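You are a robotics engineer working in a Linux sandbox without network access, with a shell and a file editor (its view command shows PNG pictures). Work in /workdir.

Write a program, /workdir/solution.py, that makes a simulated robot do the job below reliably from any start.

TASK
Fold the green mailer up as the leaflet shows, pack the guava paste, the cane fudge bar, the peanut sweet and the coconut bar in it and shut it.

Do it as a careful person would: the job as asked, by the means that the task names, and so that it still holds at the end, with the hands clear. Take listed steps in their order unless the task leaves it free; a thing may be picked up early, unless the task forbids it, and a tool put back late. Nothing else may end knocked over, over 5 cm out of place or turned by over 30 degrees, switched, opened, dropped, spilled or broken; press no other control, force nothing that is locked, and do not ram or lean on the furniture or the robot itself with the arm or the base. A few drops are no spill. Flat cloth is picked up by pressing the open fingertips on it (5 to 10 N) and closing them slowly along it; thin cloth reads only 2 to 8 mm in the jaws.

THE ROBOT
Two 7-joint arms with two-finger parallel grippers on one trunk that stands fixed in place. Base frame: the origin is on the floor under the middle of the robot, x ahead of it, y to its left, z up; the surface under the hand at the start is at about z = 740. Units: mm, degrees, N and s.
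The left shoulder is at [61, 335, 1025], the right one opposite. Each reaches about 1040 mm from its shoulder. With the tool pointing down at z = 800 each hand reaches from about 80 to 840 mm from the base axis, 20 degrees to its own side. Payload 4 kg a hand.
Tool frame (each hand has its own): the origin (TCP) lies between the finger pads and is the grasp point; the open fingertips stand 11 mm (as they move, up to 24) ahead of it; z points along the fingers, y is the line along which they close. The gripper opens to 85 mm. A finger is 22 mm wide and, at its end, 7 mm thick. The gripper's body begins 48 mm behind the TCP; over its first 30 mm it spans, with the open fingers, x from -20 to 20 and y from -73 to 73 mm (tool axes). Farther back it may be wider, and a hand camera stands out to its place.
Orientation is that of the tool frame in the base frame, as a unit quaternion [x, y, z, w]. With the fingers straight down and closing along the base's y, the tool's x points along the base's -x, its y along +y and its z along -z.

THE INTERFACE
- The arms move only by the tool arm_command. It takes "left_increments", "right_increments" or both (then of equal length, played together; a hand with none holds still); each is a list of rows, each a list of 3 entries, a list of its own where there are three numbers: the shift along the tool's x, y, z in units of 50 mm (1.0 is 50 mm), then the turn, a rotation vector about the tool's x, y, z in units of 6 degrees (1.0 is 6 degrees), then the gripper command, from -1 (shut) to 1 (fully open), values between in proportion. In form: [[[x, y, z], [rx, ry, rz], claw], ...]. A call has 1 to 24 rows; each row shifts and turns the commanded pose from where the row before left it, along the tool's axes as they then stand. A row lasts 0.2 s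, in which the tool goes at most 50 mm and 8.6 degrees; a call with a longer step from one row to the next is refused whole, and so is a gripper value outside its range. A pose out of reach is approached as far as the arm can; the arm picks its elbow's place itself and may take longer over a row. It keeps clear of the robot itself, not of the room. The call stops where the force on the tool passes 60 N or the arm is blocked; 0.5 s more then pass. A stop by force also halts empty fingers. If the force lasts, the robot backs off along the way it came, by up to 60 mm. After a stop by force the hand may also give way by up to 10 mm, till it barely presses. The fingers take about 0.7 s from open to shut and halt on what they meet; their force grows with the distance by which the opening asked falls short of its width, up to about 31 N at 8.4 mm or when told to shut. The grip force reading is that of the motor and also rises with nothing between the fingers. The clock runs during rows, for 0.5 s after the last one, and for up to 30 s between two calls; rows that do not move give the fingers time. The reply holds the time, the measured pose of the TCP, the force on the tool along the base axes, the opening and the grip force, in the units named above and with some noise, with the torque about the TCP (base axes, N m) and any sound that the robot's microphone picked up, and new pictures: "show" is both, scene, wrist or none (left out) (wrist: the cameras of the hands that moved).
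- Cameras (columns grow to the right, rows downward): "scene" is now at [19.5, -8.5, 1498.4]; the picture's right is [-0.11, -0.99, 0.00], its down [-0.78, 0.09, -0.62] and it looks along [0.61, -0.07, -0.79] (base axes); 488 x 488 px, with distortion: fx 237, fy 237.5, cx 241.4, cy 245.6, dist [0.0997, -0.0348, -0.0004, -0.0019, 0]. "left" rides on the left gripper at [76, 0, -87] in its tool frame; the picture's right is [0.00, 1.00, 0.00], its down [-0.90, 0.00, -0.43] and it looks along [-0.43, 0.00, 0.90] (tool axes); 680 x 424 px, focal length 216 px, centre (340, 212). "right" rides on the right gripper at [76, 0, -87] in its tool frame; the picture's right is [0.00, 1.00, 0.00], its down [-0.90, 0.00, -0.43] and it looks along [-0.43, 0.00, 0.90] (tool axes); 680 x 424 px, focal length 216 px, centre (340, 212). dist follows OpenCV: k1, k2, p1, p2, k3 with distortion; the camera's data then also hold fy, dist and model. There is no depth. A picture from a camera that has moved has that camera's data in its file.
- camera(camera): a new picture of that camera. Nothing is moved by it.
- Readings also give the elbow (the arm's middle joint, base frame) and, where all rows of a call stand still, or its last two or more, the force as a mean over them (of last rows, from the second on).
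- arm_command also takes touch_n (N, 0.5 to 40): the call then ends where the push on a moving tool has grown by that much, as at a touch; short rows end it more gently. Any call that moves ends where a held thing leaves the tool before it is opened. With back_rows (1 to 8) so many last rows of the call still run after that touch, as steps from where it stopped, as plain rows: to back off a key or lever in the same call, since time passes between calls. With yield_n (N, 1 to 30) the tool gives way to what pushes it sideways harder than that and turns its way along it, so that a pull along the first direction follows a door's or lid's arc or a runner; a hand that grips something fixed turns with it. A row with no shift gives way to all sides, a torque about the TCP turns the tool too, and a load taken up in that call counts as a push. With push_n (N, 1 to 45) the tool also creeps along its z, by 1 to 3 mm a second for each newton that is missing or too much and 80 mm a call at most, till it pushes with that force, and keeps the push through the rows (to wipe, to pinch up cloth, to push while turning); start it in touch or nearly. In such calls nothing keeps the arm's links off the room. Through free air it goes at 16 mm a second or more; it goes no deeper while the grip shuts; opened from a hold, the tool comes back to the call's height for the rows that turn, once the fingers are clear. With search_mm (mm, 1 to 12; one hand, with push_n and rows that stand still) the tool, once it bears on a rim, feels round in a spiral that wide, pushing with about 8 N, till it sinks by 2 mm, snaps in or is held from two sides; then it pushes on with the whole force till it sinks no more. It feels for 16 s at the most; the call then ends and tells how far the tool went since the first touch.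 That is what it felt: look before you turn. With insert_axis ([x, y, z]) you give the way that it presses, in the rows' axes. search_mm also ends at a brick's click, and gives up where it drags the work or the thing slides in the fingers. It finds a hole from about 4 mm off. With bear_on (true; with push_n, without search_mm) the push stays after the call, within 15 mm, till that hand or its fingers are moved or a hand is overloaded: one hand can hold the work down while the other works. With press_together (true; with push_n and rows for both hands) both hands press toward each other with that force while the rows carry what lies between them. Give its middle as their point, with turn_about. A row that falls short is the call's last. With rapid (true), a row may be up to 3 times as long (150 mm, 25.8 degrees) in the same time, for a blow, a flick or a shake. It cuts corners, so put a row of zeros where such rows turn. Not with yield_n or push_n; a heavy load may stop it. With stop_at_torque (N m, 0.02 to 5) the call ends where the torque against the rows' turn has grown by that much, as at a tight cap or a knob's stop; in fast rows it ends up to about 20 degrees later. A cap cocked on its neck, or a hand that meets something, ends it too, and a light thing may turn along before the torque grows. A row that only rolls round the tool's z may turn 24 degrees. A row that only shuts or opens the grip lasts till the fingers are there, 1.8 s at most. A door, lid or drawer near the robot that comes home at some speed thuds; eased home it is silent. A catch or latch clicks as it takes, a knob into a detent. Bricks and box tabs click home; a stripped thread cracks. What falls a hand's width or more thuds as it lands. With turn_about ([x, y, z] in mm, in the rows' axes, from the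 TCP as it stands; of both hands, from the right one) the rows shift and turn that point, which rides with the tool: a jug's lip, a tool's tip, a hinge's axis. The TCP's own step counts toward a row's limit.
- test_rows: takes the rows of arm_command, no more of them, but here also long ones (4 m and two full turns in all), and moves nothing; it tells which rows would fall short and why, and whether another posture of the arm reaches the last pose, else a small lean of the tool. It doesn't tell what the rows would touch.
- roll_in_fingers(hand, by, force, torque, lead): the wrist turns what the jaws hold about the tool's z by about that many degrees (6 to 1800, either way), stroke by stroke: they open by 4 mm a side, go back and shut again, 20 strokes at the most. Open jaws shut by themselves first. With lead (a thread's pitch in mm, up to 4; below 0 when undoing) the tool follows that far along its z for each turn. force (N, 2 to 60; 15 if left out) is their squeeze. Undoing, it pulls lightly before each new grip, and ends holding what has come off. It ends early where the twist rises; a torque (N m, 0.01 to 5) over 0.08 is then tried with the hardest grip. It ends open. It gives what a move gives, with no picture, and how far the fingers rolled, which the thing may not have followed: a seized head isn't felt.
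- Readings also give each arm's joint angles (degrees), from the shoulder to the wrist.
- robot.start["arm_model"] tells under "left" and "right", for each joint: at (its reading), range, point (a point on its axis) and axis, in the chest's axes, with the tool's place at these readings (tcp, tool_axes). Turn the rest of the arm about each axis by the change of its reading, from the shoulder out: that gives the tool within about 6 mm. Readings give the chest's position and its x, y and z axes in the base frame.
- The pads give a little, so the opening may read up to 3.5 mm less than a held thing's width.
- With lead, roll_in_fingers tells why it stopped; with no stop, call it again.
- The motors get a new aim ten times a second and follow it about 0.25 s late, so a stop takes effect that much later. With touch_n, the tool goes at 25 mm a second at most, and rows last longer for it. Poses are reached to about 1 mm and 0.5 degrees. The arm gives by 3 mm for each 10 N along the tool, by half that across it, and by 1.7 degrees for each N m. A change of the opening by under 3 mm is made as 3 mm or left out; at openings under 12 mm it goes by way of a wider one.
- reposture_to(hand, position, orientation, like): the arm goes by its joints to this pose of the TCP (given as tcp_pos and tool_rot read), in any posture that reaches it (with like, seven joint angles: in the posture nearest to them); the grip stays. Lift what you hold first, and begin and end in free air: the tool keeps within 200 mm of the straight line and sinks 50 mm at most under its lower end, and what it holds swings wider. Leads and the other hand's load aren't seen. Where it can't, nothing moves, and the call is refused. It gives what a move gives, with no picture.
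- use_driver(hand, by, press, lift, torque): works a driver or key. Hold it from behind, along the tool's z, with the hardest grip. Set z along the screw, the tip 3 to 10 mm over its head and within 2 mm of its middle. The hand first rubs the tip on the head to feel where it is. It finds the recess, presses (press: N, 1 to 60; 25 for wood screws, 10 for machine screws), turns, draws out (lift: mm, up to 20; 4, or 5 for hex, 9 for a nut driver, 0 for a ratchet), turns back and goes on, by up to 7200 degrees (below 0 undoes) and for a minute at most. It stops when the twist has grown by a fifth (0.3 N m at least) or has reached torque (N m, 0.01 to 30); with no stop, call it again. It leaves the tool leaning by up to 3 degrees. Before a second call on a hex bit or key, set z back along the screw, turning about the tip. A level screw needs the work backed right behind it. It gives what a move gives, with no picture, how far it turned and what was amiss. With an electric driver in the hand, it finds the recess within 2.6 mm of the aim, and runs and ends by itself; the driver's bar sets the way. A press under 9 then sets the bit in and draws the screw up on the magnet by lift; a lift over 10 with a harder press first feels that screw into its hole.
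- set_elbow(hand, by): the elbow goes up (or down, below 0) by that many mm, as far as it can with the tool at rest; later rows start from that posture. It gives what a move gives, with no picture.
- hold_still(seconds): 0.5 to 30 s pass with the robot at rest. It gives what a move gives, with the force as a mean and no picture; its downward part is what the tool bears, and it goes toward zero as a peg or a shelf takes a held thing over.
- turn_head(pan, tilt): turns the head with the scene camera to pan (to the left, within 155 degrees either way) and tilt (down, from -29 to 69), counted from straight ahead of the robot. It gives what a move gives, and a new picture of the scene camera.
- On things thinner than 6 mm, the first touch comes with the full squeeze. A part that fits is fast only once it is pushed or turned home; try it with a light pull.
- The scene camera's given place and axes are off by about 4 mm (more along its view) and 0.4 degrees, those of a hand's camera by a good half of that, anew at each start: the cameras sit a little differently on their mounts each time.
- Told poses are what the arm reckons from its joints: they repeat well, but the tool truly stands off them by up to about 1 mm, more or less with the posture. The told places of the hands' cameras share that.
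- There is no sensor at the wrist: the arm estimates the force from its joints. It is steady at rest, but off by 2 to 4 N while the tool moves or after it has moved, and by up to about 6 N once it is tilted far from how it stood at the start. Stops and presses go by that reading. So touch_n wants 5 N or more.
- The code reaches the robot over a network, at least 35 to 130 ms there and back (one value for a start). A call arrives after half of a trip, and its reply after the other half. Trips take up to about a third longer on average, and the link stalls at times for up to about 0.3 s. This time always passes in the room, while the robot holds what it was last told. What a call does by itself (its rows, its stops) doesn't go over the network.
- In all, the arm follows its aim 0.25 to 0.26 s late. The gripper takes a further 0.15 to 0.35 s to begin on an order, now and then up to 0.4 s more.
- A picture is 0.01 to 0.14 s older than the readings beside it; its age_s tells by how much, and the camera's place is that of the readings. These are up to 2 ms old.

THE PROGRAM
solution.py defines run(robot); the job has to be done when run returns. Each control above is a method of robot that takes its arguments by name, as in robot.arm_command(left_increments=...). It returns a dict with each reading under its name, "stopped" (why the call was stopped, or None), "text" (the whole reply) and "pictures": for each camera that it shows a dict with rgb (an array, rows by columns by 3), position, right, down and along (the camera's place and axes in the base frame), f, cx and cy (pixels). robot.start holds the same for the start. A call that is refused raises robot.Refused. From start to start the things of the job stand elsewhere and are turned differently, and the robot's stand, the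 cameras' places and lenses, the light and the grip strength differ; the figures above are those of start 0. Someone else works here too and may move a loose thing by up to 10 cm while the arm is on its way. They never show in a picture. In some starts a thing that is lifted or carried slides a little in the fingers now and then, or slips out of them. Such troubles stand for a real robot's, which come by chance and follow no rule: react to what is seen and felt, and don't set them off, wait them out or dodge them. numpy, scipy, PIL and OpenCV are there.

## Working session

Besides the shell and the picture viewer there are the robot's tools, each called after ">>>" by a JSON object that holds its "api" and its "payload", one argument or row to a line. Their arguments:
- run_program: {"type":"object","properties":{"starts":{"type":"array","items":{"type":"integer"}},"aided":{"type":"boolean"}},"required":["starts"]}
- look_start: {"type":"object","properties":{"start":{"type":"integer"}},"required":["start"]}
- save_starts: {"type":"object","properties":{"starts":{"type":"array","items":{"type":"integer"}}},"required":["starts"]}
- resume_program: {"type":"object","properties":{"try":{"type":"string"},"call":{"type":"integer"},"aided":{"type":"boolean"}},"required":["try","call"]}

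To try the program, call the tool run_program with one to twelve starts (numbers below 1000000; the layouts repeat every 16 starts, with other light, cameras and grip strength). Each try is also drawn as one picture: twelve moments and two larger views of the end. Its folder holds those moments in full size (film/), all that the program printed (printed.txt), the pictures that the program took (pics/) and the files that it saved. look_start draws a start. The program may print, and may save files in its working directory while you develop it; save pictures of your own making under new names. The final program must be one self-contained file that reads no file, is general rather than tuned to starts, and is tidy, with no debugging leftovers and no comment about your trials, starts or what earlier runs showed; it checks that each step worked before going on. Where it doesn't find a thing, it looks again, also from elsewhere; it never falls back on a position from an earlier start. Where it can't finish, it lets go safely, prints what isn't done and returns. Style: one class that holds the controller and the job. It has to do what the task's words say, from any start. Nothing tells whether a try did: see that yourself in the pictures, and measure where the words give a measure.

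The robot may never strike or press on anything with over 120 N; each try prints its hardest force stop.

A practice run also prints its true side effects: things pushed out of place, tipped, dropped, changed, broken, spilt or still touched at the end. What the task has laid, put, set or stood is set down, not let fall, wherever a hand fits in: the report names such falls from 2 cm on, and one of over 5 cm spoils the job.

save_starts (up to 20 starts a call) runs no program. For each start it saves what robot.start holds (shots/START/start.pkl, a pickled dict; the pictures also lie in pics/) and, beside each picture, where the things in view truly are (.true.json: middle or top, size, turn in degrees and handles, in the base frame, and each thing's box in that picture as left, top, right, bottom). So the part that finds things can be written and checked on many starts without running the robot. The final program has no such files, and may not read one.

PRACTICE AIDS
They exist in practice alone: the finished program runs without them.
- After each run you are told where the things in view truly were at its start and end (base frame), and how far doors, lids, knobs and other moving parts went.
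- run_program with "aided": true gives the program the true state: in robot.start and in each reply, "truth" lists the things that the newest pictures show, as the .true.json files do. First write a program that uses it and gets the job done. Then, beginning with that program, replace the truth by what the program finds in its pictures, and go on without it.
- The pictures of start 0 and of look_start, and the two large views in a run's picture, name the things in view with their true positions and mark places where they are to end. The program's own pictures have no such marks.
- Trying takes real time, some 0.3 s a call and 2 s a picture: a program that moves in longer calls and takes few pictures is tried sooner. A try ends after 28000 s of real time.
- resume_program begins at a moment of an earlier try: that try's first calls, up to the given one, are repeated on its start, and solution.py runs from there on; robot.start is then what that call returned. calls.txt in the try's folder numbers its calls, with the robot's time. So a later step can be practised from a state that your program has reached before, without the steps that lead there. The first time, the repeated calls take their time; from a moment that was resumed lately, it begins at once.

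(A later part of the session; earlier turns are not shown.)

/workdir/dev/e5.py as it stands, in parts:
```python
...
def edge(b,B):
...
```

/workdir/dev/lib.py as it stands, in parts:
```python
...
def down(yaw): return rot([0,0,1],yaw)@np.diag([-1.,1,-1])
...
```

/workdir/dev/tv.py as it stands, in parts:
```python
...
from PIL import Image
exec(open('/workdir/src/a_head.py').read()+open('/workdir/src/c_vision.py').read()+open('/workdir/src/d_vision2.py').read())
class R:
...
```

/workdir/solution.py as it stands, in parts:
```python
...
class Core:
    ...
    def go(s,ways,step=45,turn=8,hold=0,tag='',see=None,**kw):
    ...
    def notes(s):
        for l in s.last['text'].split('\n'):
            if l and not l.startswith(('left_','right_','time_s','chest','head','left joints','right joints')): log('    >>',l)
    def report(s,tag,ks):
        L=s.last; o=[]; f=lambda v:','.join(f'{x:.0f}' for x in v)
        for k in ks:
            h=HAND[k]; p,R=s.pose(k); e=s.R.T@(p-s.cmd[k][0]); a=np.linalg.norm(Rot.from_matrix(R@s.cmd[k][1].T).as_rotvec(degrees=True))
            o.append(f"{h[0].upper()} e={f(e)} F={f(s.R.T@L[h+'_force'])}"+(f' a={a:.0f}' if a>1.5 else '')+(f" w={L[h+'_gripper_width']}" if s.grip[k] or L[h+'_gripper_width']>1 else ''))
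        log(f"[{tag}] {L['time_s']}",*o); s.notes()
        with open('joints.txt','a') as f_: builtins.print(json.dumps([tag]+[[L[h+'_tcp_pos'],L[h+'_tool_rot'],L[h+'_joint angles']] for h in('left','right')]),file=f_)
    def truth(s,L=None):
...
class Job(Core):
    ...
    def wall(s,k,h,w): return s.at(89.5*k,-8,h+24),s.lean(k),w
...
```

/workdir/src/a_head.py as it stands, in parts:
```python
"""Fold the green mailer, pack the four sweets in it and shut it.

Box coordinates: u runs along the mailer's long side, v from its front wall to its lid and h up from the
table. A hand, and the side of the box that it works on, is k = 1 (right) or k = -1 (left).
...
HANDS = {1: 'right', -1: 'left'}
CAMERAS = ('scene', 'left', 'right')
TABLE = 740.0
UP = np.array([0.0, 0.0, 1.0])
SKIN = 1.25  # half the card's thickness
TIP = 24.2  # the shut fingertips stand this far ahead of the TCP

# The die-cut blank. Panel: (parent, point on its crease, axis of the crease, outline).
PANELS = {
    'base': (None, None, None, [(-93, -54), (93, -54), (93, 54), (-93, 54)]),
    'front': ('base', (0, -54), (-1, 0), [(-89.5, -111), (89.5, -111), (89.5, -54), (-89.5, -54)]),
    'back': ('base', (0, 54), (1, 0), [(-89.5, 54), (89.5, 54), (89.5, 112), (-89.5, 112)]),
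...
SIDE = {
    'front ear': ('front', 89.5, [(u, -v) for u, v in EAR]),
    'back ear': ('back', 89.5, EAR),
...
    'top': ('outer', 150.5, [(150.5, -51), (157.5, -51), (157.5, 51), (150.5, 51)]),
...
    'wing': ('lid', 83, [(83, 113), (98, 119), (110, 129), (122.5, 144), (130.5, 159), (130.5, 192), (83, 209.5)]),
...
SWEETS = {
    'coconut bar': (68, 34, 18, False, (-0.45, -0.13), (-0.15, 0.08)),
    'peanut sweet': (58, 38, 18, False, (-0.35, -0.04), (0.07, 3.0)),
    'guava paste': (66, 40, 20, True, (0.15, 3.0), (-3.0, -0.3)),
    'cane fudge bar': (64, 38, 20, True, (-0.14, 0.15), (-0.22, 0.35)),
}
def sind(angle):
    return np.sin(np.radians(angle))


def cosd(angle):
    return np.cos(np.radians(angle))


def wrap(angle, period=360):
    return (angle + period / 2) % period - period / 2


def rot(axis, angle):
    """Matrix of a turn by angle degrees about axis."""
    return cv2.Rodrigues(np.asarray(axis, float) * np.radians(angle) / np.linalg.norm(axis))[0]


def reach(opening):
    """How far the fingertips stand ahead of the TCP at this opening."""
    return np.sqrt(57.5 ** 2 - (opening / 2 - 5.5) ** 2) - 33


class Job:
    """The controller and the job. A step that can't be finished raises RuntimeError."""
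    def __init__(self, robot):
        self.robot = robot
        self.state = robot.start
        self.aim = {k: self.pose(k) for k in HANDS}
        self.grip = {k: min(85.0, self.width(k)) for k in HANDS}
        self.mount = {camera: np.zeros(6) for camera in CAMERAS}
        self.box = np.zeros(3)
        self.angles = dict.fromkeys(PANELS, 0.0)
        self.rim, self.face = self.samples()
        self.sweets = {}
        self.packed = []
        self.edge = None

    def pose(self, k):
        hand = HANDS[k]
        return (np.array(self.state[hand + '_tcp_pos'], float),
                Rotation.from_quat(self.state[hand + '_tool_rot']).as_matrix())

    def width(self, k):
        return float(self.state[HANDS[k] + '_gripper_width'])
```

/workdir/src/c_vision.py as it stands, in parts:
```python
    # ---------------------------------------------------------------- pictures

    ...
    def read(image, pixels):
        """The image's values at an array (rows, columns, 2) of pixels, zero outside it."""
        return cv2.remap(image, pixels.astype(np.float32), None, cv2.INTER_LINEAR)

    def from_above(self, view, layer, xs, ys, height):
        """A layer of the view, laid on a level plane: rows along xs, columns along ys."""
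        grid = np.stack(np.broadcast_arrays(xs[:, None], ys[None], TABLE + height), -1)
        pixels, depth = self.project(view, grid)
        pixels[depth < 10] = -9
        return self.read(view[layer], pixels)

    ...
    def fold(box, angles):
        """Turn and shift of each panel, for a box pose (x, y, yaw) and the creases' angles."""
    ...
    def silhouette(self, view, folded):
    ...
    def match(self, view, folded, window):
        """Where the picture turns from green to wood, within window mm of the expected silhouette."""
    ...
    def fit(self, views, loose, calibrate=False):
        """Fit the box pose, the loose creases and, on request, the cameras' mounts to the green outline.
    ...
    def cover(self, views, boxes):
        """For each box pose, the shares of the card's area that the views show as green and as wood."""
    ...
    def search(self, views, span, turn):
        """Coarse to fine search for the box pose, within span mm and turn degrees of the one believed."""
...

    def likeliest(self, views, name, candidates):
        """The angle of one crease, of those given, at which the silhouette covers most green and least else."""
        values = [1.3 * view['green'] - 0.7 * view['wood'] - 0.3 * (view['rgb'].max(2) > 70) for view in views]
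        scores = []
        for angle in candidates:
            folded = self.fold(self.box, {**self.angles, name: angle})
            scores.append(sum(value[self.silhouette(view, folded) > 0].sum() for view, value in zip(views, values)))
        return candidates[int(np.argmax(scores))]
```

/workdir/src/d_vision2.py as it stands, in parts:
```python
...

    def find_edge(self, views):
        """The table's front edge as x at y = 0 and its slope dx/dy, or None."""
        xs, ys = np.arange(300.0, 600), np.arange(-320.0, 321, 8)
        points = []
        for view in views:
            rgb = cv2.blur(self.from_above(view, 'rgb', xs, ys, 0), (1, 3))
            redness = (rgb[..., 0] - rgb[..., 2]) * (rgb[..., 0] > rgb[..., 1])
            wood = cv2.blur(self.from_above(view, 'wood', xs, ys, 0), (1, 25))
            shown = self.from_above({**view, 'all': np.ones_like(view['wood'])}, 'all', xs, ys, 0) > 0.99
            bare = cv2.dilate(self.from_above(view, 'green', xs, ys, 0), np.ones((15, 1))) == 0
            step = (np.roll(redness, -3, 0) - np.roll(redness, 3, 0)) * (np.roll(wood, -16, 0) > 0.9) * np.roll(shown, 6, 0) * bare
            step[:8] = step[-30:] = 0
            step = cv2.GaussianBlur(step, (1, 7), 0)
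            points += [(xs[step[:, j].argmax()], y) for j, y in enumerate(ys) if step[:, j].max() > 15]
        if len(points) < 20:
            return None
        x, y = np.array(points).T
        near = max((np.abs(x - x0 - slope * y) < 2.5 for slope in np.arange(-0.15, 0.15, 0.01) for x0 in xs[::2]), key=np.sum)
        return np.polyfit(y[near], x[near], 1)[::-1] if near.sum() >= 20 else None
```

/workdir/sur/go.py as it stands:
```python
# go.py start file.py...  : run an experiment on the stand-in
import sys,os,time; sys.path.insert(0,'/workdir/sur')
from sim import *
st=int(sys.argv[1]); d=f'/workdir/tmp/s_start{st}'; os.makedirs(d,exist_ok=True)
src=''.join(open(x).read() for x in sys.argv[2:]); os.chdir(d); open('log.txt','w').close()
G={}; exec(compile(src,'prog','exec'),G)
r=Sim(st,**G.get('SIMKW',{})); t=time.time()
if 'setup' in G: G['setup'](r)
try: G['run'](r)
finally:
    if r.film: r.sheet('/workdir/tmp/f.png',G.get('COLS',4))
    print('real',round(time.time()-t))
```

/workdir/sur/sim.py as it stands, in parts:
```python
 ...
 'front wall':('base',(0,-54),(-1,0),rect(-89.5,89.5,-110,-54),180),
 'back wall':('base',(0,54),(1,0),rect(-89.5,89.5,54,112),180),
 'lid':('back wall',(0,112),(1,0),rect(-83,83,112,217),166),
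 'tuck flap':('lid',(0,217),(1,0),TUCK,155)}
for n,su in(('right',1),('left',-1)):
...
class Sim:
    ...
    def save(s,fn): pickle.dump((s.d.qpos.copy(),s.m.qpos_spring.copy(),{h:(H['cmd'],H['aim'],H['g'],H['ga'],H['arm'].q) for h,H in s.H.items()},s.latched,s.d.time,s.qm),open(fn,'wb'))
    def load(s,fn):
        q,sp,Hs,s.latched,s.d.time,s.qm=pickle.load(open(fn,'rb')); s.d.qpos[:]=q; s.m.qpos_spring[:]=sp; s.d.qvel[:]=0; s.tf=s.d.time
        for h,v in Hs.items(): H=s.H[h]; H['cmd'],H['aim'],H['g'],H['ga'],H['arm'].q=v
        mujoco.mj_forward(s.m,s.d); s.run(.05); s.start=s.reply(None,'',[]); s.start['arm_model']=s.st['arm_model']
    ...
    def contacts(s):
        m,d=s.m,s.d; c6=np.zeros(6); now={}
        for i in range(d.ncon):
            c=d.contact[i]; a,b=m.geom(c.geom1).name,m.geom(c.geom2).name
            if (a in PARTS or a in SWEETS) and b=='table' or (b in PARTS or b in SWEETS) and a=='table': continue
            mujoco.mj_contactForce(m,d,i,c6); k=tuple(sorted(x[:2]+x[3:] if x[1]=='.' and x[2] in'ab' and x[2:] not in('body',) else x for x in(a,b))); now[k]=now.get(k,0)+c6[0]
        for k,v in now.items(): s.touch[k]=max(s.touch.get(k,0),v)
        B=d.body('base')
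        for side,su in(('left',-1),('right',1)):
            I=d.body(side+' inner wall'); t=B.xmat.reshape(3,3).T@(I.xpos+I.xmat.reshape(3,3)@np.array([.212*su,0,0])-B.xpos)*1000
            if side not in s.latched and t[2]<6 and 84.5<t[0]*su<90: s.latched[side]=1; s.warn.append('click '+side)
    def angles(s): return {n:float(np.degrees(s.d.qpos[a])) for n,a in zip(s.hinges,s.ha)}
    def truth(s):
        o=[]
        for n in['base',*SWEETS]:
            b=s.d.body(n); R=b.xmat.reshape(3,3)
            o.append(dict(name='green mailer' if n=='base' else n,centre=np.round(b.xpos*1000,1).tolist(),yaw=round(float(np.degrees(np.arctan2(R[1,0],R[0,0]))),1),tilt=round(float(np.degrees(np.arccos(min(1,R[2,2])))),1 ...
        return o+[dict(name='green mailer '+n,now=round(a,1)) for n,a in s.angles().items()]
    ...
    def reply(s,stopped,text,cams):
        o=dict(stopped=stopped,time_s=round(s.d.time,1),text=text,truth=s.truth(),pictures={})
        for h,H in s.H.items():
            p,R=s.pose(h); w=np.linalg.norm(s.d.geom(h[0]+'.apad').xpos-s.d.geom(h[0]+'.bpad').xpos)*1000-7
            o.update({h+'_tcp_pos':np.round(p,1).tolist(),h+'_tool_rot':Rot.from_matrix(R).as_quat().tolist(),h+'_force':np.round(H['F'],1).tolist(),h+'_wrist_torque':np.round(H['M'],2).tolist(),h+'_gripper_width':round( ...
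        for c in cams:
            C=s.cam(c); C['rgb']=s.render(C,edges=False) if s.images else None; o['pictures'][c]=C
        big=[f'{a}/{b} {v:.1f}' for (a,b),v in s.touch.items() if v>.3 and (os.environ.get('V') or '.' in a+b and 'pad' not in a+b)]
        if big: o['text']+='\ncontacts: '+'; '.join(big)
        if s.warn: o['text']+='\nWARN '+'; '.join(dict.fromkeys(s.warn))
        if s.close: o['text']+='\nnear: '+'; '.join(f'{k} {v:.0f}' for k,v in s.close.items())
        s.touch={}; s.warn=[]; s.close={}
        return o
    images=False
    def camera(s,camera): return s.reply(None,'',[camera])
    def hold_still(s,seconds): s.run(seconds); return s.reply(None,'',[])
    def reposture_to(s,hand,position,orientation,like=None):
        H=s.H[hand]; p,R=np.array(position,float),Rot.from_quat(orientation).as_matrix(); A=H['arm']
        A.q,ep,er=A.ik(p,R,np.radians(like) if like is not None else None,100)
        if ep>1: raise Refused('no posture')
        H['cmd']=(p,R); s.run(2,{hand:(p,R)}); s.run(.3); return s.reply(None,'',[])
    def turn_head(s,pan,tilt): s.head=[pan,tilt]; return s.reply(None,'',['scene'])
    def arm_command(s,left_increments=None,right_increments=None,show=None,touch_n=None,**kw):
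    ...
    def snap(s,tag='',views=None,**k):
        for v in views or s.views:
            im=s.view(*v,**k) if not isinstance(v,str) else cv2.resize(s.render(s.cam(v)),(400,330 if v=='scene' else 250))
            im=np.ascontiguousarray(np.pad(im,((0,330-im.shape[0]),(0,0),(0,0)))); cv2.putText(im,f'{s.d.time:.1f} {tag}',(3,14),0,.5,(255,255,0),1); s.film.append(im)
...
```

```bash
cd /workdir; cat > src/b_motion.py <<'E'
    # ---------------------------------------------------------------- moving

    def path(self, k, way, step, turn):
        """One pose a row through the waypoints (position, orientation, opening); what is left out stays."""
        now, poses = (*self.aim[k], self.grip[k]), []
        for point in way:
            goal = [old if new is None else new for old, new in zip(now, (*point, None, None))]
            shift = np.asarray(goal[0], float) - now[0]
            twist = Rotation.from_matrix(now[1].T @ goal[1]).as_rotvec()
            count = int(max(np.linalg.norm(shift) / step, np.degrees(np.linalg.norm(twist)) / turn) - 1e-6) + 1
            poses += [(now[0] + shift * i / count, now[1] @ cv2.Rodrigues(twist * i / count)[0], goal[2])
                      for i in range(1, count + 1)]
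            now = poses[-1]
        return poses or [now]

    def row(self, k, position, orientation, opening):
        last_position, last_orientation = self.aim[k]
        self.aim[k], self.grip[k] = (position, orientation), opening
        return [(last_orientation.T @ (position - last_position) / 50).round(6).tolist(),
                (Rotation.from_matrix(last_orientation.T @ orientation).as_rotvec(degrees=True) / 6).round(6).tolist(),
                float(np.clip(opening / 42.5 - 1, -1, 1))]

    def move_both(self, ways, step=45, turn=8, rest=0, loaded=False, **options):
        """Play each hand's waypoints together, step mm and turn degrees a row, then rest so many rows.

        Returns False where a touch ended the move or, in a loaded move, the load left the fingers.
        """
        paths = {k: self.path(k, way, step, turn) for k, way in ways.items()}
        count = max(map(len, paths.values())) + rest
        paths = {k: poses + poses[-1:] * (count - len(poses)) for k, poses in paths.items()}
        for first in range(0, count, 24):
            rows = {HANDS[k] + '_increments': [self.row(k, *pose) for pose in poses[first:first + 24]]
                    for k, poses in paths.items()}
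            self.state = self.robot.arm_command(**rows, **options)
            stopped, text = self.state['stopped'], self.state['text']
            self.clicks += text.count('click')
            if not stopped and 'short by' not in text:
                continue
            aimed, self.aim = self.aim, {k: self.pose(k) for k in HANDS}
            if stopped and 'held thing' in text and not loaded:
                done = first + int(text.split('in row ')[1].split()[0].strip(':,')) - 1
                rest_of_way = {k: paths[k][done:] if k in paths else [aimed[k]] for k in HANDS}
                return self.move_both(rest_of_way, max(step, 25), turn, **options)
            if stopped and ('held thing' in text or 'touch_n' in options):
                return False
            raise RuntimeError(stopped or 'a pose is out of reach')
        return True

    def move(self, k, *way, **options):
        return self.move_both({k: way}, **options)

    def wait(self, seconds):
        self.state = self.robot.hold_still(seconds=seconds)

    def raised(self, k, by):
        return (self.aim[k][0] + UP * by,)

    def drawn_back(self, k, by):
        return (self.aim[k][0] - self.aim[k][1][:, 2] * by,)

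    def reposture(self, k, position, orientation, like):
        self.state = self.robot.reposture_to(hand=HANDS[k], position=[float(x) for x in position],
                                             orientation=Rotation.from_matrix(orientation).as_quat().tolist(), like=like)
        self.aim[k] = np.array(position, float), orientation

    def go_home(self):
        """Both hands high over the table's sides, fingers down, each arm with its elbow out and its wrist unwound."""
        self.move_both({k: [self.raised(k, max(0, TABLE + 200 - self.aim[k][0][2])),
                            (np.array([520, -330 * k, 1070]),)] for k in HANDS})
        for k in HANDS:
            self.reposture(k, self.aim[k][0], DOWN, ELBOW_OUT)

    def withdraw(self):
        """Let go and bring both hands clear, wherever they are."""
        self.aim = {k: self.pose(k) for k in HANDS}
        self.move_both({k: [(None, None, max(self.grip[k], self.width(k) + 22) if self.width(k) > 1.5 else None)]
                        for k in HANDS}, rest=4)
        self.move_both({k: [self.drawn_back(k, 90)] for k in HANDS}, step=20)
        self.go_home()

    # ---------------------------------------------------------------- poses in box coordinates

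    def axes(self):
        return rot(UP, self.box[2])

    def at(self, u, v, h):
        return np.array([*self.box[:2], TABLE]) + self.axes() @ [u, v, h]

    def shifted(self, k, u, v, h):
        return (self.aim[k][0] + self.axes() @ [u, v, h],)

    def lean(self, k, tilt=0, toward=0, yaw=0):
        """Fingers down and closing along u, the wrist leaning by tilt toward an azimuth (0 outward, 90 the lid)."""
        axis = [-sind(toward), k * cosd(toward), 0]
        return self.axes() @ rot(axis, tilt) @ rot(UP, 90 + k * yaw) @ DOWN

    def tip_at(self, u, v, h, orientation, opening=0):
        """The waypoint that puts the middle of the fingertips at a point."""
        return self.at(u, v, h) - orientation[:, 2] * reach(opening), orientation, opening

    def touch(self, point, into, orientation):
        """The waypoint at which the shut fingertips touch the plane through point, going along into."""
        normal = self.axes() @ into
        x, y, z = orientation.T @ normal
        proud = 11 * abs(x) + max(7 * abs(y), 12 * abs(y) - 6 * z)
        return self.at(*point) - orientation[:, 2] * TIP - normal * proud, orientation, 0

    def perch(self, k):
        """The waypoint beside the box from which the hand's camera looks down on it."""
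        return self.tip_at(215 * k, 50, 135, self.lean(k, 15))

E
python3 - <<'E'
s=open('src/a_head.py').read()
s=s.replace("""SKIN = 1.25""","""DOWN = np.diag([-1.0, 1.0, -1.0])  # fingers down, closing along y, camera toward the robot
ELBOW_OUT = [-35, 38, -75, 88, 35, 84, 138]  # joint angles to start work from
ELBOW_OUT_CAMERA_IN = [-25, 70, -92, 65, 68, 97, 40]
SKIN = 1.25""")
s=s.replace("        self.edge = None\n","        self.edge = None\n        self.clicks = 0\n")
s=s.replace("[(-89.5, -111), (89.5, -111),","[(-89.5, -111.5), (89.5, -111.5),")
s=s.replace("""    'outer': ('base', 93, [(93, -55), (150.5, -55), (150.5, 55), (93, 55)]),
    'top': ('outer', 150.5, [(150.5, -51), (157.5, -51), (157.5, 51), (150.5, 51)]),
    'inner': ('top', 157.5, [(157.5, -51), (213, -47.8), (213, 47.8), (157.5, 51)]),""","""    'outer': ('base', 93, [(93, -55), (151, -55), (151, 55), (93, 55)]),
    'top': ('outer', 151, [(151, -51), (158, -51), (158, 51), (151, 51)]),
    'inner': ('top', 158, [(158, -51), (213.5, -48), (213.5, 48), (158, 51)]),""")
open('src/a_head.py','w').write(s)
s=open('src/c_vision.py').read()
a=s.index("    def likeliest")
s=s[:a]+'''    def likeliest(self, views, name, candidates):
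        """The angle of a crease as believed, unless one of the candidates explains the pictures clearly better."""
        values = []
        for view in views:
            pixel_area = (np.linalg.norm(view['place'] - self.at(0, 0, 30)) / view['focal'][0]) ** 2
            value = 1.3 * view['green'] - 0.7 * view['wood'] - 0.3 * (view['rgb'].max(2) > 70)
            values.append(value * min(pixel_area, 3))
        candidates, scores = [self.angles[name], *candidates], []
        for angle in candidates:
            folded = self.fold(self.box, {**self.angles, name: angle})
            scores.append(sum(value[self.silhouette(view, folded) > 0].sum() for view, value in zip(views, values)))
        scores[0] += 400
        return candidates[int(np.argmax(scores))]

    def look(self, *hands, check=()):
        """Find the mailer anew with the head's and these hands' cameras, and measure the creases to check."""
        views = [self.picture(camera) for camera in ('scene', *(HANDS[k] for k in hands))]
        loose = [name for name, angle in self.angles.items() if name in ('front', 'back', 'lid') and angle > 20]
        if self.angles['back'] > 20:
            loose = list(dict.fromkeys([*loose, 'lid', ('wing', 1), ('wing', -1)]))
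        fits = []
        start = self.box, self.angles
        for wide in (False, True):
            self.box, self.angles = start[0], dict(start[1])
            if wide:
                self.search(views, 132, 40)
                if np.abs(self.box - fits[0][1]).max() < 7:
                    break
            for name in check:
                self.angles[name] = self.likeliest(views, name, range(-10, 101, 10))
            doubt = self.fit(views, loose)
            green, wood = self.cover(views, [self.box])[:, 0]
            fits.append((green - wood - 0.04 * wide, self.box, self.angles, doubt))
        score, self.box, self.angles, doubt = max(fits, key=lambda fit: fit[0])
        if hands and (score < 0.2 or doubt > 3):
            self.box, self.angles = start
            raise RuntimeError('the mailer is not seen clearly')
        return views

'''
open('src/c_vision.py','w').write(s)
s=open('src/d_vision2.py').read()
s=s.replace('''    def find_edge(''','''    def sight(self, views, name, centre, span, floor=0.0):
        """The pose of a sweet in the view that shows it best, or None."""
        score, pose = max((self.spot(view, name, centre, span, floor) for view in views), key=lambda match: match[0])
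        return pose if score > (0.35 if SWEETS[name][3] else 0.7) else None

    def find_edge(''')
open('src/d_vision2.py','w').write(s)
E
cat > src/e_job.py <<'E'
    # ---------------------------------------------------------------- surveying the table

    def scan(self, spread=220):
        """Pictures of the table from both hands, first of its near half, then, turned round, of its far half."""
        views = []
        for x, z, tilt, yaw in ((560, 1030, 0, 0), (660, 975, -12, 179)):
            turned = {k: rot([0, 1, 0], tilt) @ rot(UP, -k * yaw) @ DOWN for k in HANDS}
            self.move_both({k: [([x, -spread * k, z], turned[k], 85)] for k in HANDS}, rest=2)
            views += [self.picture(camera) for camera in CAMERAS]
        self.move_both({k: [([540, -280 * k, 1030], DOWN)] for k in HANDS})
        return views

    def find_sweets(self, names, views=None):
        """Note where these sweets lie on the table, looking from other places for those not seen."""
        for spread in (220, 380, 130):
            views = views or self.scan(spread)
            for name in names:
                self.sweets[name] = self.sight([view for view in views if view['camera'] != 'scene'], name,
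                                               (self.edge[0] + 260, 0), (240, 560))
            self.table_views, views = views, None
            names = [name for name in names if self.sweets[name] is None]
            if not names:
                return
        raise RuntimeError('not found: ' + ', '.join(names))

    def survey(self):
        """Find the flat mailer, which also shows how the cameras sit on their mounts, the table's edge and the sweets."""
        self.state = self.robot.turn_head(pan=0, tilt=52)
        self.go_home()
        views = self.scan()
        self.box = np.array([610.0, 0, 0])
        self.search(views, 220, 180)
        self.fit(views, [], calibrate=True)
        doubt = self.fit(views, [], calibrate=True)
        green, wood = self.cover(views, [self.box])[:, 0]
        if doubt > 3 or green < 0.3 or wood > 0.1 * green:
            raise RuntimeError('the mailer is not found')
        self.edge = self.find_edge(views[1:3])
        if self.edge is None:
            raise RuntimeError("the table's edge is not found")
        self.find_sweets(list(SWEETS), views)

    def at_edge(self, inset):
        """The box pose square to the table's edge, lid away from the robot, its middle so far from the edge."""
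        return np.array([self.edge[0] + inset, 0, -90 - np.degrees(np.arctan(self.edge[1]))])

    # ---------------------------------------------------------------- handling the sweets

    @staticmethod
    def grasp(pose, lean, height, opening, closed):
        """The waypoint whose fingertips, once closed, stand so high over the table at pose (x, y, yaw)."""
        level = rot(UP, pose[2]) @ DOWN
        orientation = level @ rot([0, 1, 0], -lean)
        tip = np.array([*pose[:2], TABLE + height + 11 * sind(lean)]) + 3 * level[:, 0]
        return tip - orientation[:, 2] * reach(closed), orientation, opening

    def plan_grasp(self, name, pose, to_pack):
        """Hand, quarter turns and lean of a grasp within reach: across the width and leaning little if it can be."""
        k = 1 if pose[1] < 0 else -1
        for lean, quarter in ((12, 0), (12, 2), (12, 1), (12, 3))[:2 if to_pack else 4] + (
                () if to_pack else tuple((lean, quarter) for lean in (24, 34) for quarter in (0, 2, 1, 3))):
            yaw = wrap(pose[2] + 90 * quarter)
            position, orientation, _ = self.grasp((*pose[:2], yaw), lean, 40, 0, 40)
            if -160 <= k * yaw <= 25 + (0 if lean == 12 else 30) and np.linalg.norm(position - 310 * orientation[:, 2] - [61, -335 * k, 1025]) < 700:
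                return k, quarter, lean
        return None

    def take(self, name, plan):
        """Pick a sweet up, looking at it on the way down. Returns the hand's yaw and the width held, or None."""
        k, quarter, lean = plan
        size = SWEETS[name][1 - quarter % 2]
        opening, pose = min(85, size + 30), self.sweets[name]

        def over(height, opening):
            return self.grasp(pose + [0, 0, 90 * quarter], lean, height, opening, size)

        def hover(distance):
            position, orientation, _ = over(3, opening)
            return position - orientation[:, 2] * distance, orientation, opening

        high = hover(110)
        self.move(k, self.raised(k, max(0, TABLE + 130 - self.aim[k][0][2])), (np.r_[high[0][:2], max(high[0][2], TABLE + 125)], *high[1:]), rest=1)
        for distance in (40, 0):
            seen = self.sight([self.picture(HANDS[k])], name, pose[:2], (130, 130))
            if seen is None:
                self.move(k, hover(130))
                self.sweets[name] = None
                return None
            change = np.r_[seen[:2] - pose[:2], wrap(seen[2] - pose[2], 180)]
            pose = self.sweets[name] = pose + change
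            if np.abs(change).max() > 15:
                self.move(k, self.drawn_back(k, 20))
                return None
            self.move(k, hover(distance), step=25, rest=1)
        self.move(k, *[over(3, size + 6)] * 3, over(3, size - 3), rest=4)
        if abs(self.width(k) - size) > 4 or not self.move(k, over(32, None), step=10, rest=1, loaded=True) or self.width(k) < size - 2.4:
            self.release(k, size + 20)
            self.sweets[name] = None
            return None
        return size

    def release(self, k, opening):
        self.move(k, (None, None, min(85, opening)), rest=3)
        self.move(k, self.raised(k, 95), step=25, rest=1)

    def shift_sweet(self, name, keep_off):
        """Set a sweet down on bare table within easy reach, clear of the points to keep off."""
        plan = self.plan_grasp(name, self.sweets[name], False)
        if plan is None:
            raise RuntimeError(f'the {name} is out of reach')
        k, quarter, lean = plan
        start = self.sweets[name]
        others = [pose[:2] for other, pose in self.sweets.items() if other != name and pose is not None]
        xs, ys = np.arange(self.edge[0], 800, 10), -k * np.arange(150.0, 540, 10)
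        bare = np.max([self.from_above(view, 'wood', xs, ys, 0) for view in self.table_views], 0) > 0.5
        bare |= np.hypot(xs[:, None] - start[0], ys - start[1]) < 70
        bare = cv2.erode(bare.astype(np.uint8), np.ones((9, 9)), borderValue=0)
        places = [place for place in np.array([(xs[i], ys[j]) for i, j in np.argwhere(bare)]).reshape(-1, 2)
                  if place[0] < 720 and np.linalg.norm(keep_off - place, axis=1).min() > 52
                  and all(np.linalg.norm(other - place) > 100 for other in others)]
        if not places:
            raise RuntimeError(f'there is no free place for the {name}')
        place = min(places, key=lambda place: np.linalg.norm(place - start[:2]))
        size = self.take(name, plan)
        if size is None:
            return
        yaw = -k * 70 * (quarter % 2)
        carried = all(self.move(k, self.grasp((*place, yaw), lean, height, None, size), step=step, loaded=True)
                      for height, step in ((32, 25), (3, 8)))
        self.release(k, size + 16)
        self.sweets[name] = np.array([*place, yaw - 90 * quarter]) if carried else None

    def pack_sweet(self, name, plan):
        """Put a sweet in the box, across it. The first two lie on the floor and the others on them."""
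        k = plan[0]
        size = self.take(name, plan)
        if size is None:
            return
        u = (-29, 27, -31, 30)[len(self.packed)]
        floor = 2 * SKIN + (SWEETS[self.packed[-2]][2] if len(self.packed) > 1 else 0)
        yaw = self.box[2] + 90

        def held(u, v, height):
            return self.grasp((*self.at(u, v, 0)[:2], yaw), 12, height, None, size)

        self.sweets[name] = None
        carried = (self.move(k, held(200 * k, -20, 32), held(190 * k, -20, 80), held(u, 2, 80), step=30, loaded=True)
                   and self.move(k, held(u, 2, floor + 17), step=20, loaded=True)
                   and self.move(k, held(u, 2, floor + 3), step=6, loaded=True))
        self.move(k, (None, None, size + 7), rest=3)
        self.move(k, (np.r_[self.aim[k][0][:2], TABLE + 125],), step=25, rest=1)
        inside = self.sight([self.picture(HANDS[k])], name, self.box[:2], (40, 75), floor)
        self.move(k, held(230 * k, -20, 120))
        if carried or inside is not None:
            self.packed.append(name)

    def pack(self):
        for name in SWEETS:
            for _ in range(7):
                if name in self.packed:
                    break
                if self.sweets[name] is None:
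                    self.find_sweets([name])
                plan = self.plan_grasp(name, self.sweets[name], True)
                if plan is None:
                    self.shift_sweet(name, self.zone([(-200, 200, -150, 330)], self.box))
                else:
                    self.pack_sweet(name, plan)
            if name not in self.packed:
                raise RuntimeError(f'the {name} is not in the box')

    # ---------------------------------------------------------------- bringing the blank to the table's edge

    @staticmethod
    def zone(rectangles, box):
        """Points of the table all over these rectangles (u from, u to, v from, v to) at a box pose."""
        points = [(u, v) for u0, u1, v0, v1 in rectangles for u in np.linspace(u0, u1, 25) for v in np.linspace(v0, v1, 25)]
        return points @ rot(UP, box[2])[:2, :2].T + box[:2]

    def route(self, goal):
        """Poses through which the blank slides. A wide turn is made where little of it hangs over the edge."""
        goal = np.r_[goal[:2], self.box[2] + wrap(goal[2] - self.box[2])]
        stops = [self.box, goal]
        if abs(goal[2] - self.box[2]) > 45:
            yaws = np.linspace(self.box[2], goal[2], 8)
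            stops[1:1] = [np.r_[[self.edge[0] + 175, 0] - rot(UP, yaw)[:2, :2] @ PIVOT, yaw] for yaw in yaws]
        return stops

    def clear_way(self, stops):
        """Shift the sweets that lie where the blank will slide or the hands will work."""
        poses = [a + (b - a) * part for a, b in zip(stops, stops[1:]) for part in np.linspace(0, 1, 8)]
        swept = np.vstack([self.rim[1][::2, :2] @ rot(UP, pose[2])[:2, :2].T + pose[:2] for pose in poses])
        keep_off = np.vstack([swept, self.zone(WORK_ZONE, stops[-1])])
        shifted = False
        for name, (length, width, *_) in SWEETS.items():
            for _ in range(5):
                if self.sweets[name] is None:
                    self.find_sweets([name])
                pose = self.sweets[name]
                local = np.abs((keep_off - pose[:2]) @ rot(UP, pose[2])[:2, :2])
                if not (local < [length / 2 + 8, width / 2 + 8]).all(1).any():
                    break
                self.shift_sweet(name, keep_off)
                shifted = True
            else:
                raise RuntimeError(f'the {name} stays in the way')
        return shifted

    def drag(self, k, stops, watcher):
        """Slide the mailer through these poses under hand k, which presses on it, while the other hand watches."""
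        for _ in range(4):
            position, orientation = self.aim[k]
            local = self.axes().T @ (position - self.at(0, 0, 0))
            way = [(np.array([*stop[:2], TABLE]) + rot(UP, stop[2]) @ local, rot(UP, stop[2] - self.box[2]) @ orientation)
                   for stop in stops]
            heading = way[-1][0] - [(position,), *way][-2][0]
            way.append((way[-1][0] + heading * 4 / max(np.linalg.norm(heading), 4),))
            self.move(k, *way, step=15, turn=5)
            self.move(k, (np.r_[self.pose(k)[0][:2], self.aim[k][0][2]],))
            self.box, stops = stops[-1], stops[-1:]
            self.look(watcher)
            if np.linalg.norm((self.box - stops[0]) * [1, 0.4, 2]) < 3.5:
                return
        raise RuntimeError('the mailer does not slide to its place')

    def position(self):
        """Slide the blank to where its front wall overhangs the table's edge."""
        watch = (np.array([self.edge[0] + 170, 270, 960]), rot([1, 0, 0], -18) @ DOWN, 85)
        for _ in range(4):
            stops = self.route(self.at_edge(50))
            self.clear_way(stops)
            turn = stops[-1][2] - stops[0][2]
            orientation = rot(UP, -max(turn, 0)) @ DOWN
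            self.move_both({-1: [watch], 1: [self.raised(1, max(0, TABLE + 130 - self.aim[1][0][2])),
                                             self.tip_at(*PIVOT, 120, orientation, 76)]})
            self.look(-1, 1)
            if np.abs(self.box - stops[0]).max() > 10:
                continue
            self.move(1, self.tip_at(*PIVOT, 12, orientation, 76), step=30)
            self.move(1, self.tip_at(*PIVOT, -11, orientation, 76), step=8)
            self.look(-1)
            if np.abs(self.box - stops[0]).max() > 10:
                self.move(1, self.raised(1, 130))
                continue
            self.drag(1, stops[1:], -1)
            self.move(1, self.raised(1, 20), step=10)
            self.go_home()
            return
        raise RuntimeError('the mailer does not stay where it is')

    # ---------------------------------------------------------------- folding the walls

    def watch(self, *hands, check=()):
        """Take these hands to their perches and look."""
        self.move_both({k: [self.perch(k)] for k in hands}, rest=1)
        return self.look(*hands, check=check)

    def press(self, k, u, v, orientation, depth=18, above=30):
        """Hold the base down with the shut fingertips; the arm's spring makes some 30 N of the depth."""
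        self.move(k, self.touch((u, v, above), -UP, orientation), self.touch((u, v, 8), -UP, orientation))
        self.move(k, self.touch((u, v, 2 * SKIN - depth), -UP, orientation), step=10)
        if self.pose(k)[0][2] - self.aim[k][0][2] < depth / 2:
            raise RuntimeError('the hand does not bear on the mailer')

    def inside(self, k):
        return abs((self.axes().T @ (self.aim[k][0] - self.at(0, 0, 0)))[0]) < 80

    def hold(self, k):
        """Hold the base down from side k, between the raised walls."""
        self.move(k, self.raised(k, max(0, TABLE + (40 if self.inside(k) else 110) - self.aim[k][0][2])))
        self.press(k, 28 * k, 3, self.lean(k, 18, -25), depth=17, above=70)

    def let_go(self, k):
        self.move(k, self.drawn_back(k, 110), self.touch((200 * k, -10, 130), -UP, self.lean(k, 15)))

    def back_wall(self):
        """Rock the blank on the table's edge to get a finger under the lid, and lift lid and wall with it."""
        self.watch(1, -1, check=['back'])
        if np.abs((self.box - self.at_edge(50)) * [1, 0.3, 2]).max() > 9:
            self.position()
            self.watch(1, -1)
        low, middle, high = self.lean(1, 62, 10, -80), self.lean(1, 50, 30, -60), self.lean(1, 30, 30, -30)
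        rocking = self.lean(-1, 20, -90)

        def behind(angle, u, radius, orientation):
            normal = np.array([0, -sind(angle), cosd(angle)])
            point = np.array([u, 54 + radius * cosd(angle), SKIN + radius * sind(angle)]) - SKIN * normal
            return self.touch(point, normal, orientation)

        self.move_both({-1: [self.touch((-15, -97, 30), -UP, rocking)],
                        1: [self.touch((175, 190, 70), -UP, low), self.touch((160, 186, 4), -UP, low)]})
        self.move(-1, self.touch((-15, -97, -11), -UP, rocking), step=8)
        self.move(1, self.touch((108, 176, 4), -UP, low), step=25)
        self.move(-1, self.touch((-15, -97, 30), -UP, rocking), step=15)
        self.press(-1, -42, -20, self.lean(-1, 57, -75, 15), above=40)
        self.move(1, *[behind(angle, 105, 128, low) for angle in (20, 35, 50)], step=15)
        self.move(1, behind(65, 108, 128, low), behind(80, 108, 126, low), behind(95, 108, 122, middle), step=20)
        self.move(1, behind(105, 85, 100, middle), behind(115, 60, 70, high), behind(122, 45, 50, high),
                  *[behind(angle, 45, 46, high) for angle in (130, 145, 159)], step=15)
        self.wait(CREASE_TIME)
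        self.move(1, behind(120, 45, 46, high), behind(100, 70, 46, middle), behind(85, 125, 50, middle),
                  behind(70, 175, 60, middle), step=20)
        self.angles['back'] = 85
        self.watch(1, check=['back'])
        if self.angles['back'] < 65:
            raise RuntimeError('the back wall does not stand')

    def front_wall(self):
        """Lift the overhanging front wall from below."""
        holding, pushing = self.lean(-1, 40, -5), self.lean(1, 35, -90)

        def corner(v, h):
            return self.at(28, v, h) - pushing @ [-11, 0, TIP], pushing

        def outside(angle):
            normal = np.array([0, sind(angle), cosd(angle)])
            return self.touch(np.array([28, -54 - 44 * cosd(angle), SKIN + 44 * sind(angle)]) - SKIN * normal, normal, pushing)

        self.move_both({-1: [self.raised(-1, 25), self.touch((-40, -10, 40), -UP, self.lean(-1, 35, -30)),
                             self.touch((-50, 17, 30), -UP, holding)],
                        1: [self.touch((150, -80, 110), -UP, self.lean(1, 10, -90)), self.touch((28, -135, 40), -UP, pushing)]})
        self.press(-1, -50, 17, holding)
        self.move(1, corner(-122, 0), corner(-100, -28), step=20)
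        self.move(1, corner(-92, -28), corner(-92, 14), *map(outside, (*range(45, 136, 15), 147, 157)), step=12)
        self.wait(CREASE_TIME)
        self.move(1, *map(outside, (120, 100, 80, 60)), step=20)
        self.move(1, self.raised(1, 70))
        self.hold(-1)
        self.angles['front'] = 86
        self.move(1, self.touch((200, -50, 125), -UP, self.lean(1, 20, -20)))
        self.watch(1, check=['front'])
        if self.angles['front'] < 65:
            raise RuntimeError('the front wall does not stand')

    def ear(self, k, end):
        """Push the ear on side k at the front (-1) or back (1) flat against its wall; it springs back to square."""
        up, inward = np.array([0, end * cosd(88), sind(88)]), np.array([0, -end * sind(88), cosd(88)])

        def behind(angle):
            def blend(*values):
                return np.interp(angle, [0, 60, 100, 160], values)

            along = np.array([k * cosd(angle), 0, 0]) + inward * sind(angle)
            normal = inward * cosd(angle) - [k * sind(angle), 0, 0]
            orientation = (self.lean(k, blend(50, 45, 35, 28), blend(12, 0, -20, -45)) if end > 0 else
                           self.lean(k, blend(21, 25, 25, 22), blend(-70, -25, 0, 20)))
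            point = [89.5 * k, 54 * end, SKIN] + up * blend(12, 16, 16, 11) + along * blend(38, 38, 38, 36)
            return self.touch(point - SKIN * normal, normal, orientation)

        start, side = behind(-36), self.axes() @ [k * (end > 0), 0, 0]
        self.move(k, (start[0] + 70 * side + 75 * UP, *start[1:]), (start[0] + 45 * side + 8 * UP,), start)
        self.move(k, *map(behind, (*range(0, 166, 15), 174)), step=15, rest=8)
        self.move(k, *map(behind, (149, 124, 99, 74, 60)), step=20)
        self.move(k, self.shifted(k, 45 * k, 0, 10), self.shifted(k, 0, 0, 60))

    def ears(self, k):
        names = [('back ear', k), ('front ear', k)]
        if not self.inside(-k):
            if self.inside(k):
                self.let_go(k)
            self.hold(-k)
            self.watch(k)
        for name, end in zip(names, (1, -1)):
            if self.angles[name] < 60:
                self.ear(k, end)
                self.angles[name] = 90
        self.watch(k, check=names)
        if min(self.angles[name] for name in names) < 60:
            raise RuntimeError('an ear is not turned in')

    def square(self):
        """Press the front and back walls upright again, and slide the box out until its sides overhang the edge."""
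        if not self.inside(1):
            self.watch(1, -1)
            self.hold(1)
        pushing = self.lean(-1, 20)

        def tip(u, v, h):
            return self.tip_at(-u, v, h, pushing)

        self.move(-1, tip(190, -70, 135), tip(70, -95, 90), tip(70, -95, 35))
        self.move(-1, tip(70, -64, 35), tip(70, -64, 35), tip(70, -64, 35), tip(70, -90, 35), step=10)
        self.move(-1, tip(175, -70, 135), tip(175, 115, 135), tip(108, 115, 135))
        self.move(-1, tip(108, 58, 135), tip(108, 58, 135), tip(108, 58, 135), tip(108, 100, 135), step=15)
        self.move(-1, tip(175, 100, 135))
        self.angles.update(front=87, back=87)
        self.watch(-1)
        if min(self.angles['front'], self.angles['back']) < 80:
            raise RuntimeError('the front and back walls are not upright')
        self.drag(1, [self.at_edge(20)], -1)

    def finger_at(self, k, u, h, lean, opening, behind, v=-12):
        """The waypoint that puts the inner finger's tip, so far behind its pad, at a point on side k."""
        position, orientation, _ = self.tip_at(u * k, v, h, self.lean(k, lean), opening)
        return position - k * orientation[:, 1] * (opening / 2 + behind), orientation, opening

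    def side_wall(self, k):
        """Lift the side from below, hook one finger over it, roll it in and pinch it together."""
        lifting = self.lean(k, 40)

        def under(u, h):
            return self.tip_at(u * k, -45, h, lifting)

        def outside(angle, radius, lean, opening=0, v=-12):
            return self.finger_at(k, 93 + radius * cosd(angle) + SKIN * sind(angle),
                                  SKIN + radius * sind(angle) - SKIN * cosd(angle), lean, opening, 7, v)

        def over(angle, radius, lean):
            return self.finger_at(k, 93 - radius * sind(angle), 59 + radius * cosd(angle), lean, 48, 7)

        def within(u, h, opening, lean=0):
            return self.finger_at(k, u, h, lean, opening, 0)

        self.move(k, under(250, 70), under(240, -12), under(224, -28), step=30)
        self.move(k, under(204, -28), under(200, 15), outside(20, 102, 40, v=-38), outside(35, 102, 40, v=-28),
                  outside(50, 104, 40, v=-20), outside(65, 107, 45), outside(80, 109, 48), outside(90, 109, 50), step=15)
        self.move(k, outside(90, 109, 50, 48), step=9, rest=2)
        self.move(k, over(15, 49, 46), over(30, 47, 39), over(45, 45, 31), over(60, 43, 22), over(75, 42, 14),
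                  within(56, 59, 48, 8), within(56, 48, 48, 4), step=10)
        self.move(k, within(55, 35, 44), within(56, 23, 41), step=6, rest=1)
        self.move(k, within(62, 16, 34), within(69, 12, 26), step=4, rest=2)
        self.move(k, within(77, 11, 18), step=4, rest=2)
        self.move(k, within(89.5, 10, 0), step=5, rest=4)
        for _ in range(6):
            if self.width(k) < 11.5:
                break
            self.wait(1)
        self.angles.update({(name, k): 90 for name in ('outer', 'top', 'inner')})
        if not 6 < self.width(k) < 11.5:
            raise RuntimeError('the side wall does not close')
        self.move(k, (None, None, 44), rest=4)
        self.move(k, self.raised(k, 72))

    def seat(self, k):
        """Press on the side wall's top until its tabs click into their slots."""
        pressing, clicks = self.lean(k, 10), self.clicks
        self.move(k, self.tip_at(88 * k, -8, 80, pressing), rest=3)
        for v, depth in ((-8, 49), (-24, 46), (16, 46)):
            self.move(k, *[self.tip_at(88 * k, v, h, pressing) for h in (70, 64, 56, depth)], step=8, rest=2)
            self.move(k, self.tip_at(88 * k, v, 80, pressing))
            if self.clicks >= clicks + 2:
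                return
        raise RuntimeError("the side wall's tabs do not click home")

    def astride(self, k, h, opening):
        return self.at(89.5 * k, -8, h + TIP), self.lean(k), opening

    def pinch_wall(self, k):
        """Hold the box down by a finished side wall."""
        self.move(k, self.astride(k, 85, 36), rest=2)
        self.move(k, self.astride(k, 35, 36), self.astride(k, 35, 0), step=25, rest=3)
        if not 6 < self.width(k) < 13:
            raise RuntimeError('the side wall is not between the fingers')
        self.move(k, self.astride(k, 31, 0))

    def left_side(self):
        if not self.inside(1):
            self.watch(1, -1)
            self.hold(1)
        self.side_wall(-1)
        self.seat(-1)

    def right_side(self):
        self.pinch_wall(-1)
        self.let_go(1)
        self.watch(1)
        self.side_wall(1)
        self.seat(1)

    def carry_in(self):
        """Move the box by its left wall from the table's edge to where it is packed and shut."""
        goal = np.array([max(590, self.edge[0] + 80), 0, -90])
        if self.grip[-1] > 0 or self.width(-1) < 6:
            self.watch(1, -1)
            self.pinch_wall(-1)
        self.move(1, self.raised(1, 40), self.tip_at(260, -10, 140, self.lean(1, 15)))
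        self.move(-1, self.astride(-1, 40, 0))
        self.box = goal
        self.move(-1, self.astride(-1, 40, 0), self.astride(-1, 34, 0), step=25)
        self.move(-1, self.astride(-1, 34, 40), rest=4)
        self.move(-1, self.astride(-1, 130, 40), self.tip_at(-230, -20, 130, self.lean(-1), 40))
        self.go_home()
        self.watch(1, -1)
        if np.abs(self.box - goal).max() > 20:
            raise RuntimeError('the box is not where it was to go')

    # ---------------------------------------------------------------- shutting the lid

    @staticmethod
    def lid_axes(angle):
        """The lid's hinge, the way along the lid from it and the lid's inward normal."""
        return np.array([0, 54, 59.25]), np.array([0, -sind(angle), cosd(angle)]), np.array([0, -cosd(angle), -sind(angle)])

    def tool_axes(self, x, z):
        return self.axes() @ np.column_stack([x, np.cross(z, x), z])

    def on_wing(self, k, fold, lid, height=68, opening=0):
        hinge, along, inward = self.lid_axes(lid)
        wing = np.array([k * cosd(fold), 0, 0]) + inward * sind(fold)
        return self.at(*(hinge + [83 * k, 0, 0] + wing * 26 + along * (height + TIP))), self.tool_axes(-wing, -along), opening

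    def on_tuck(self, fold, u=66, opening=0):
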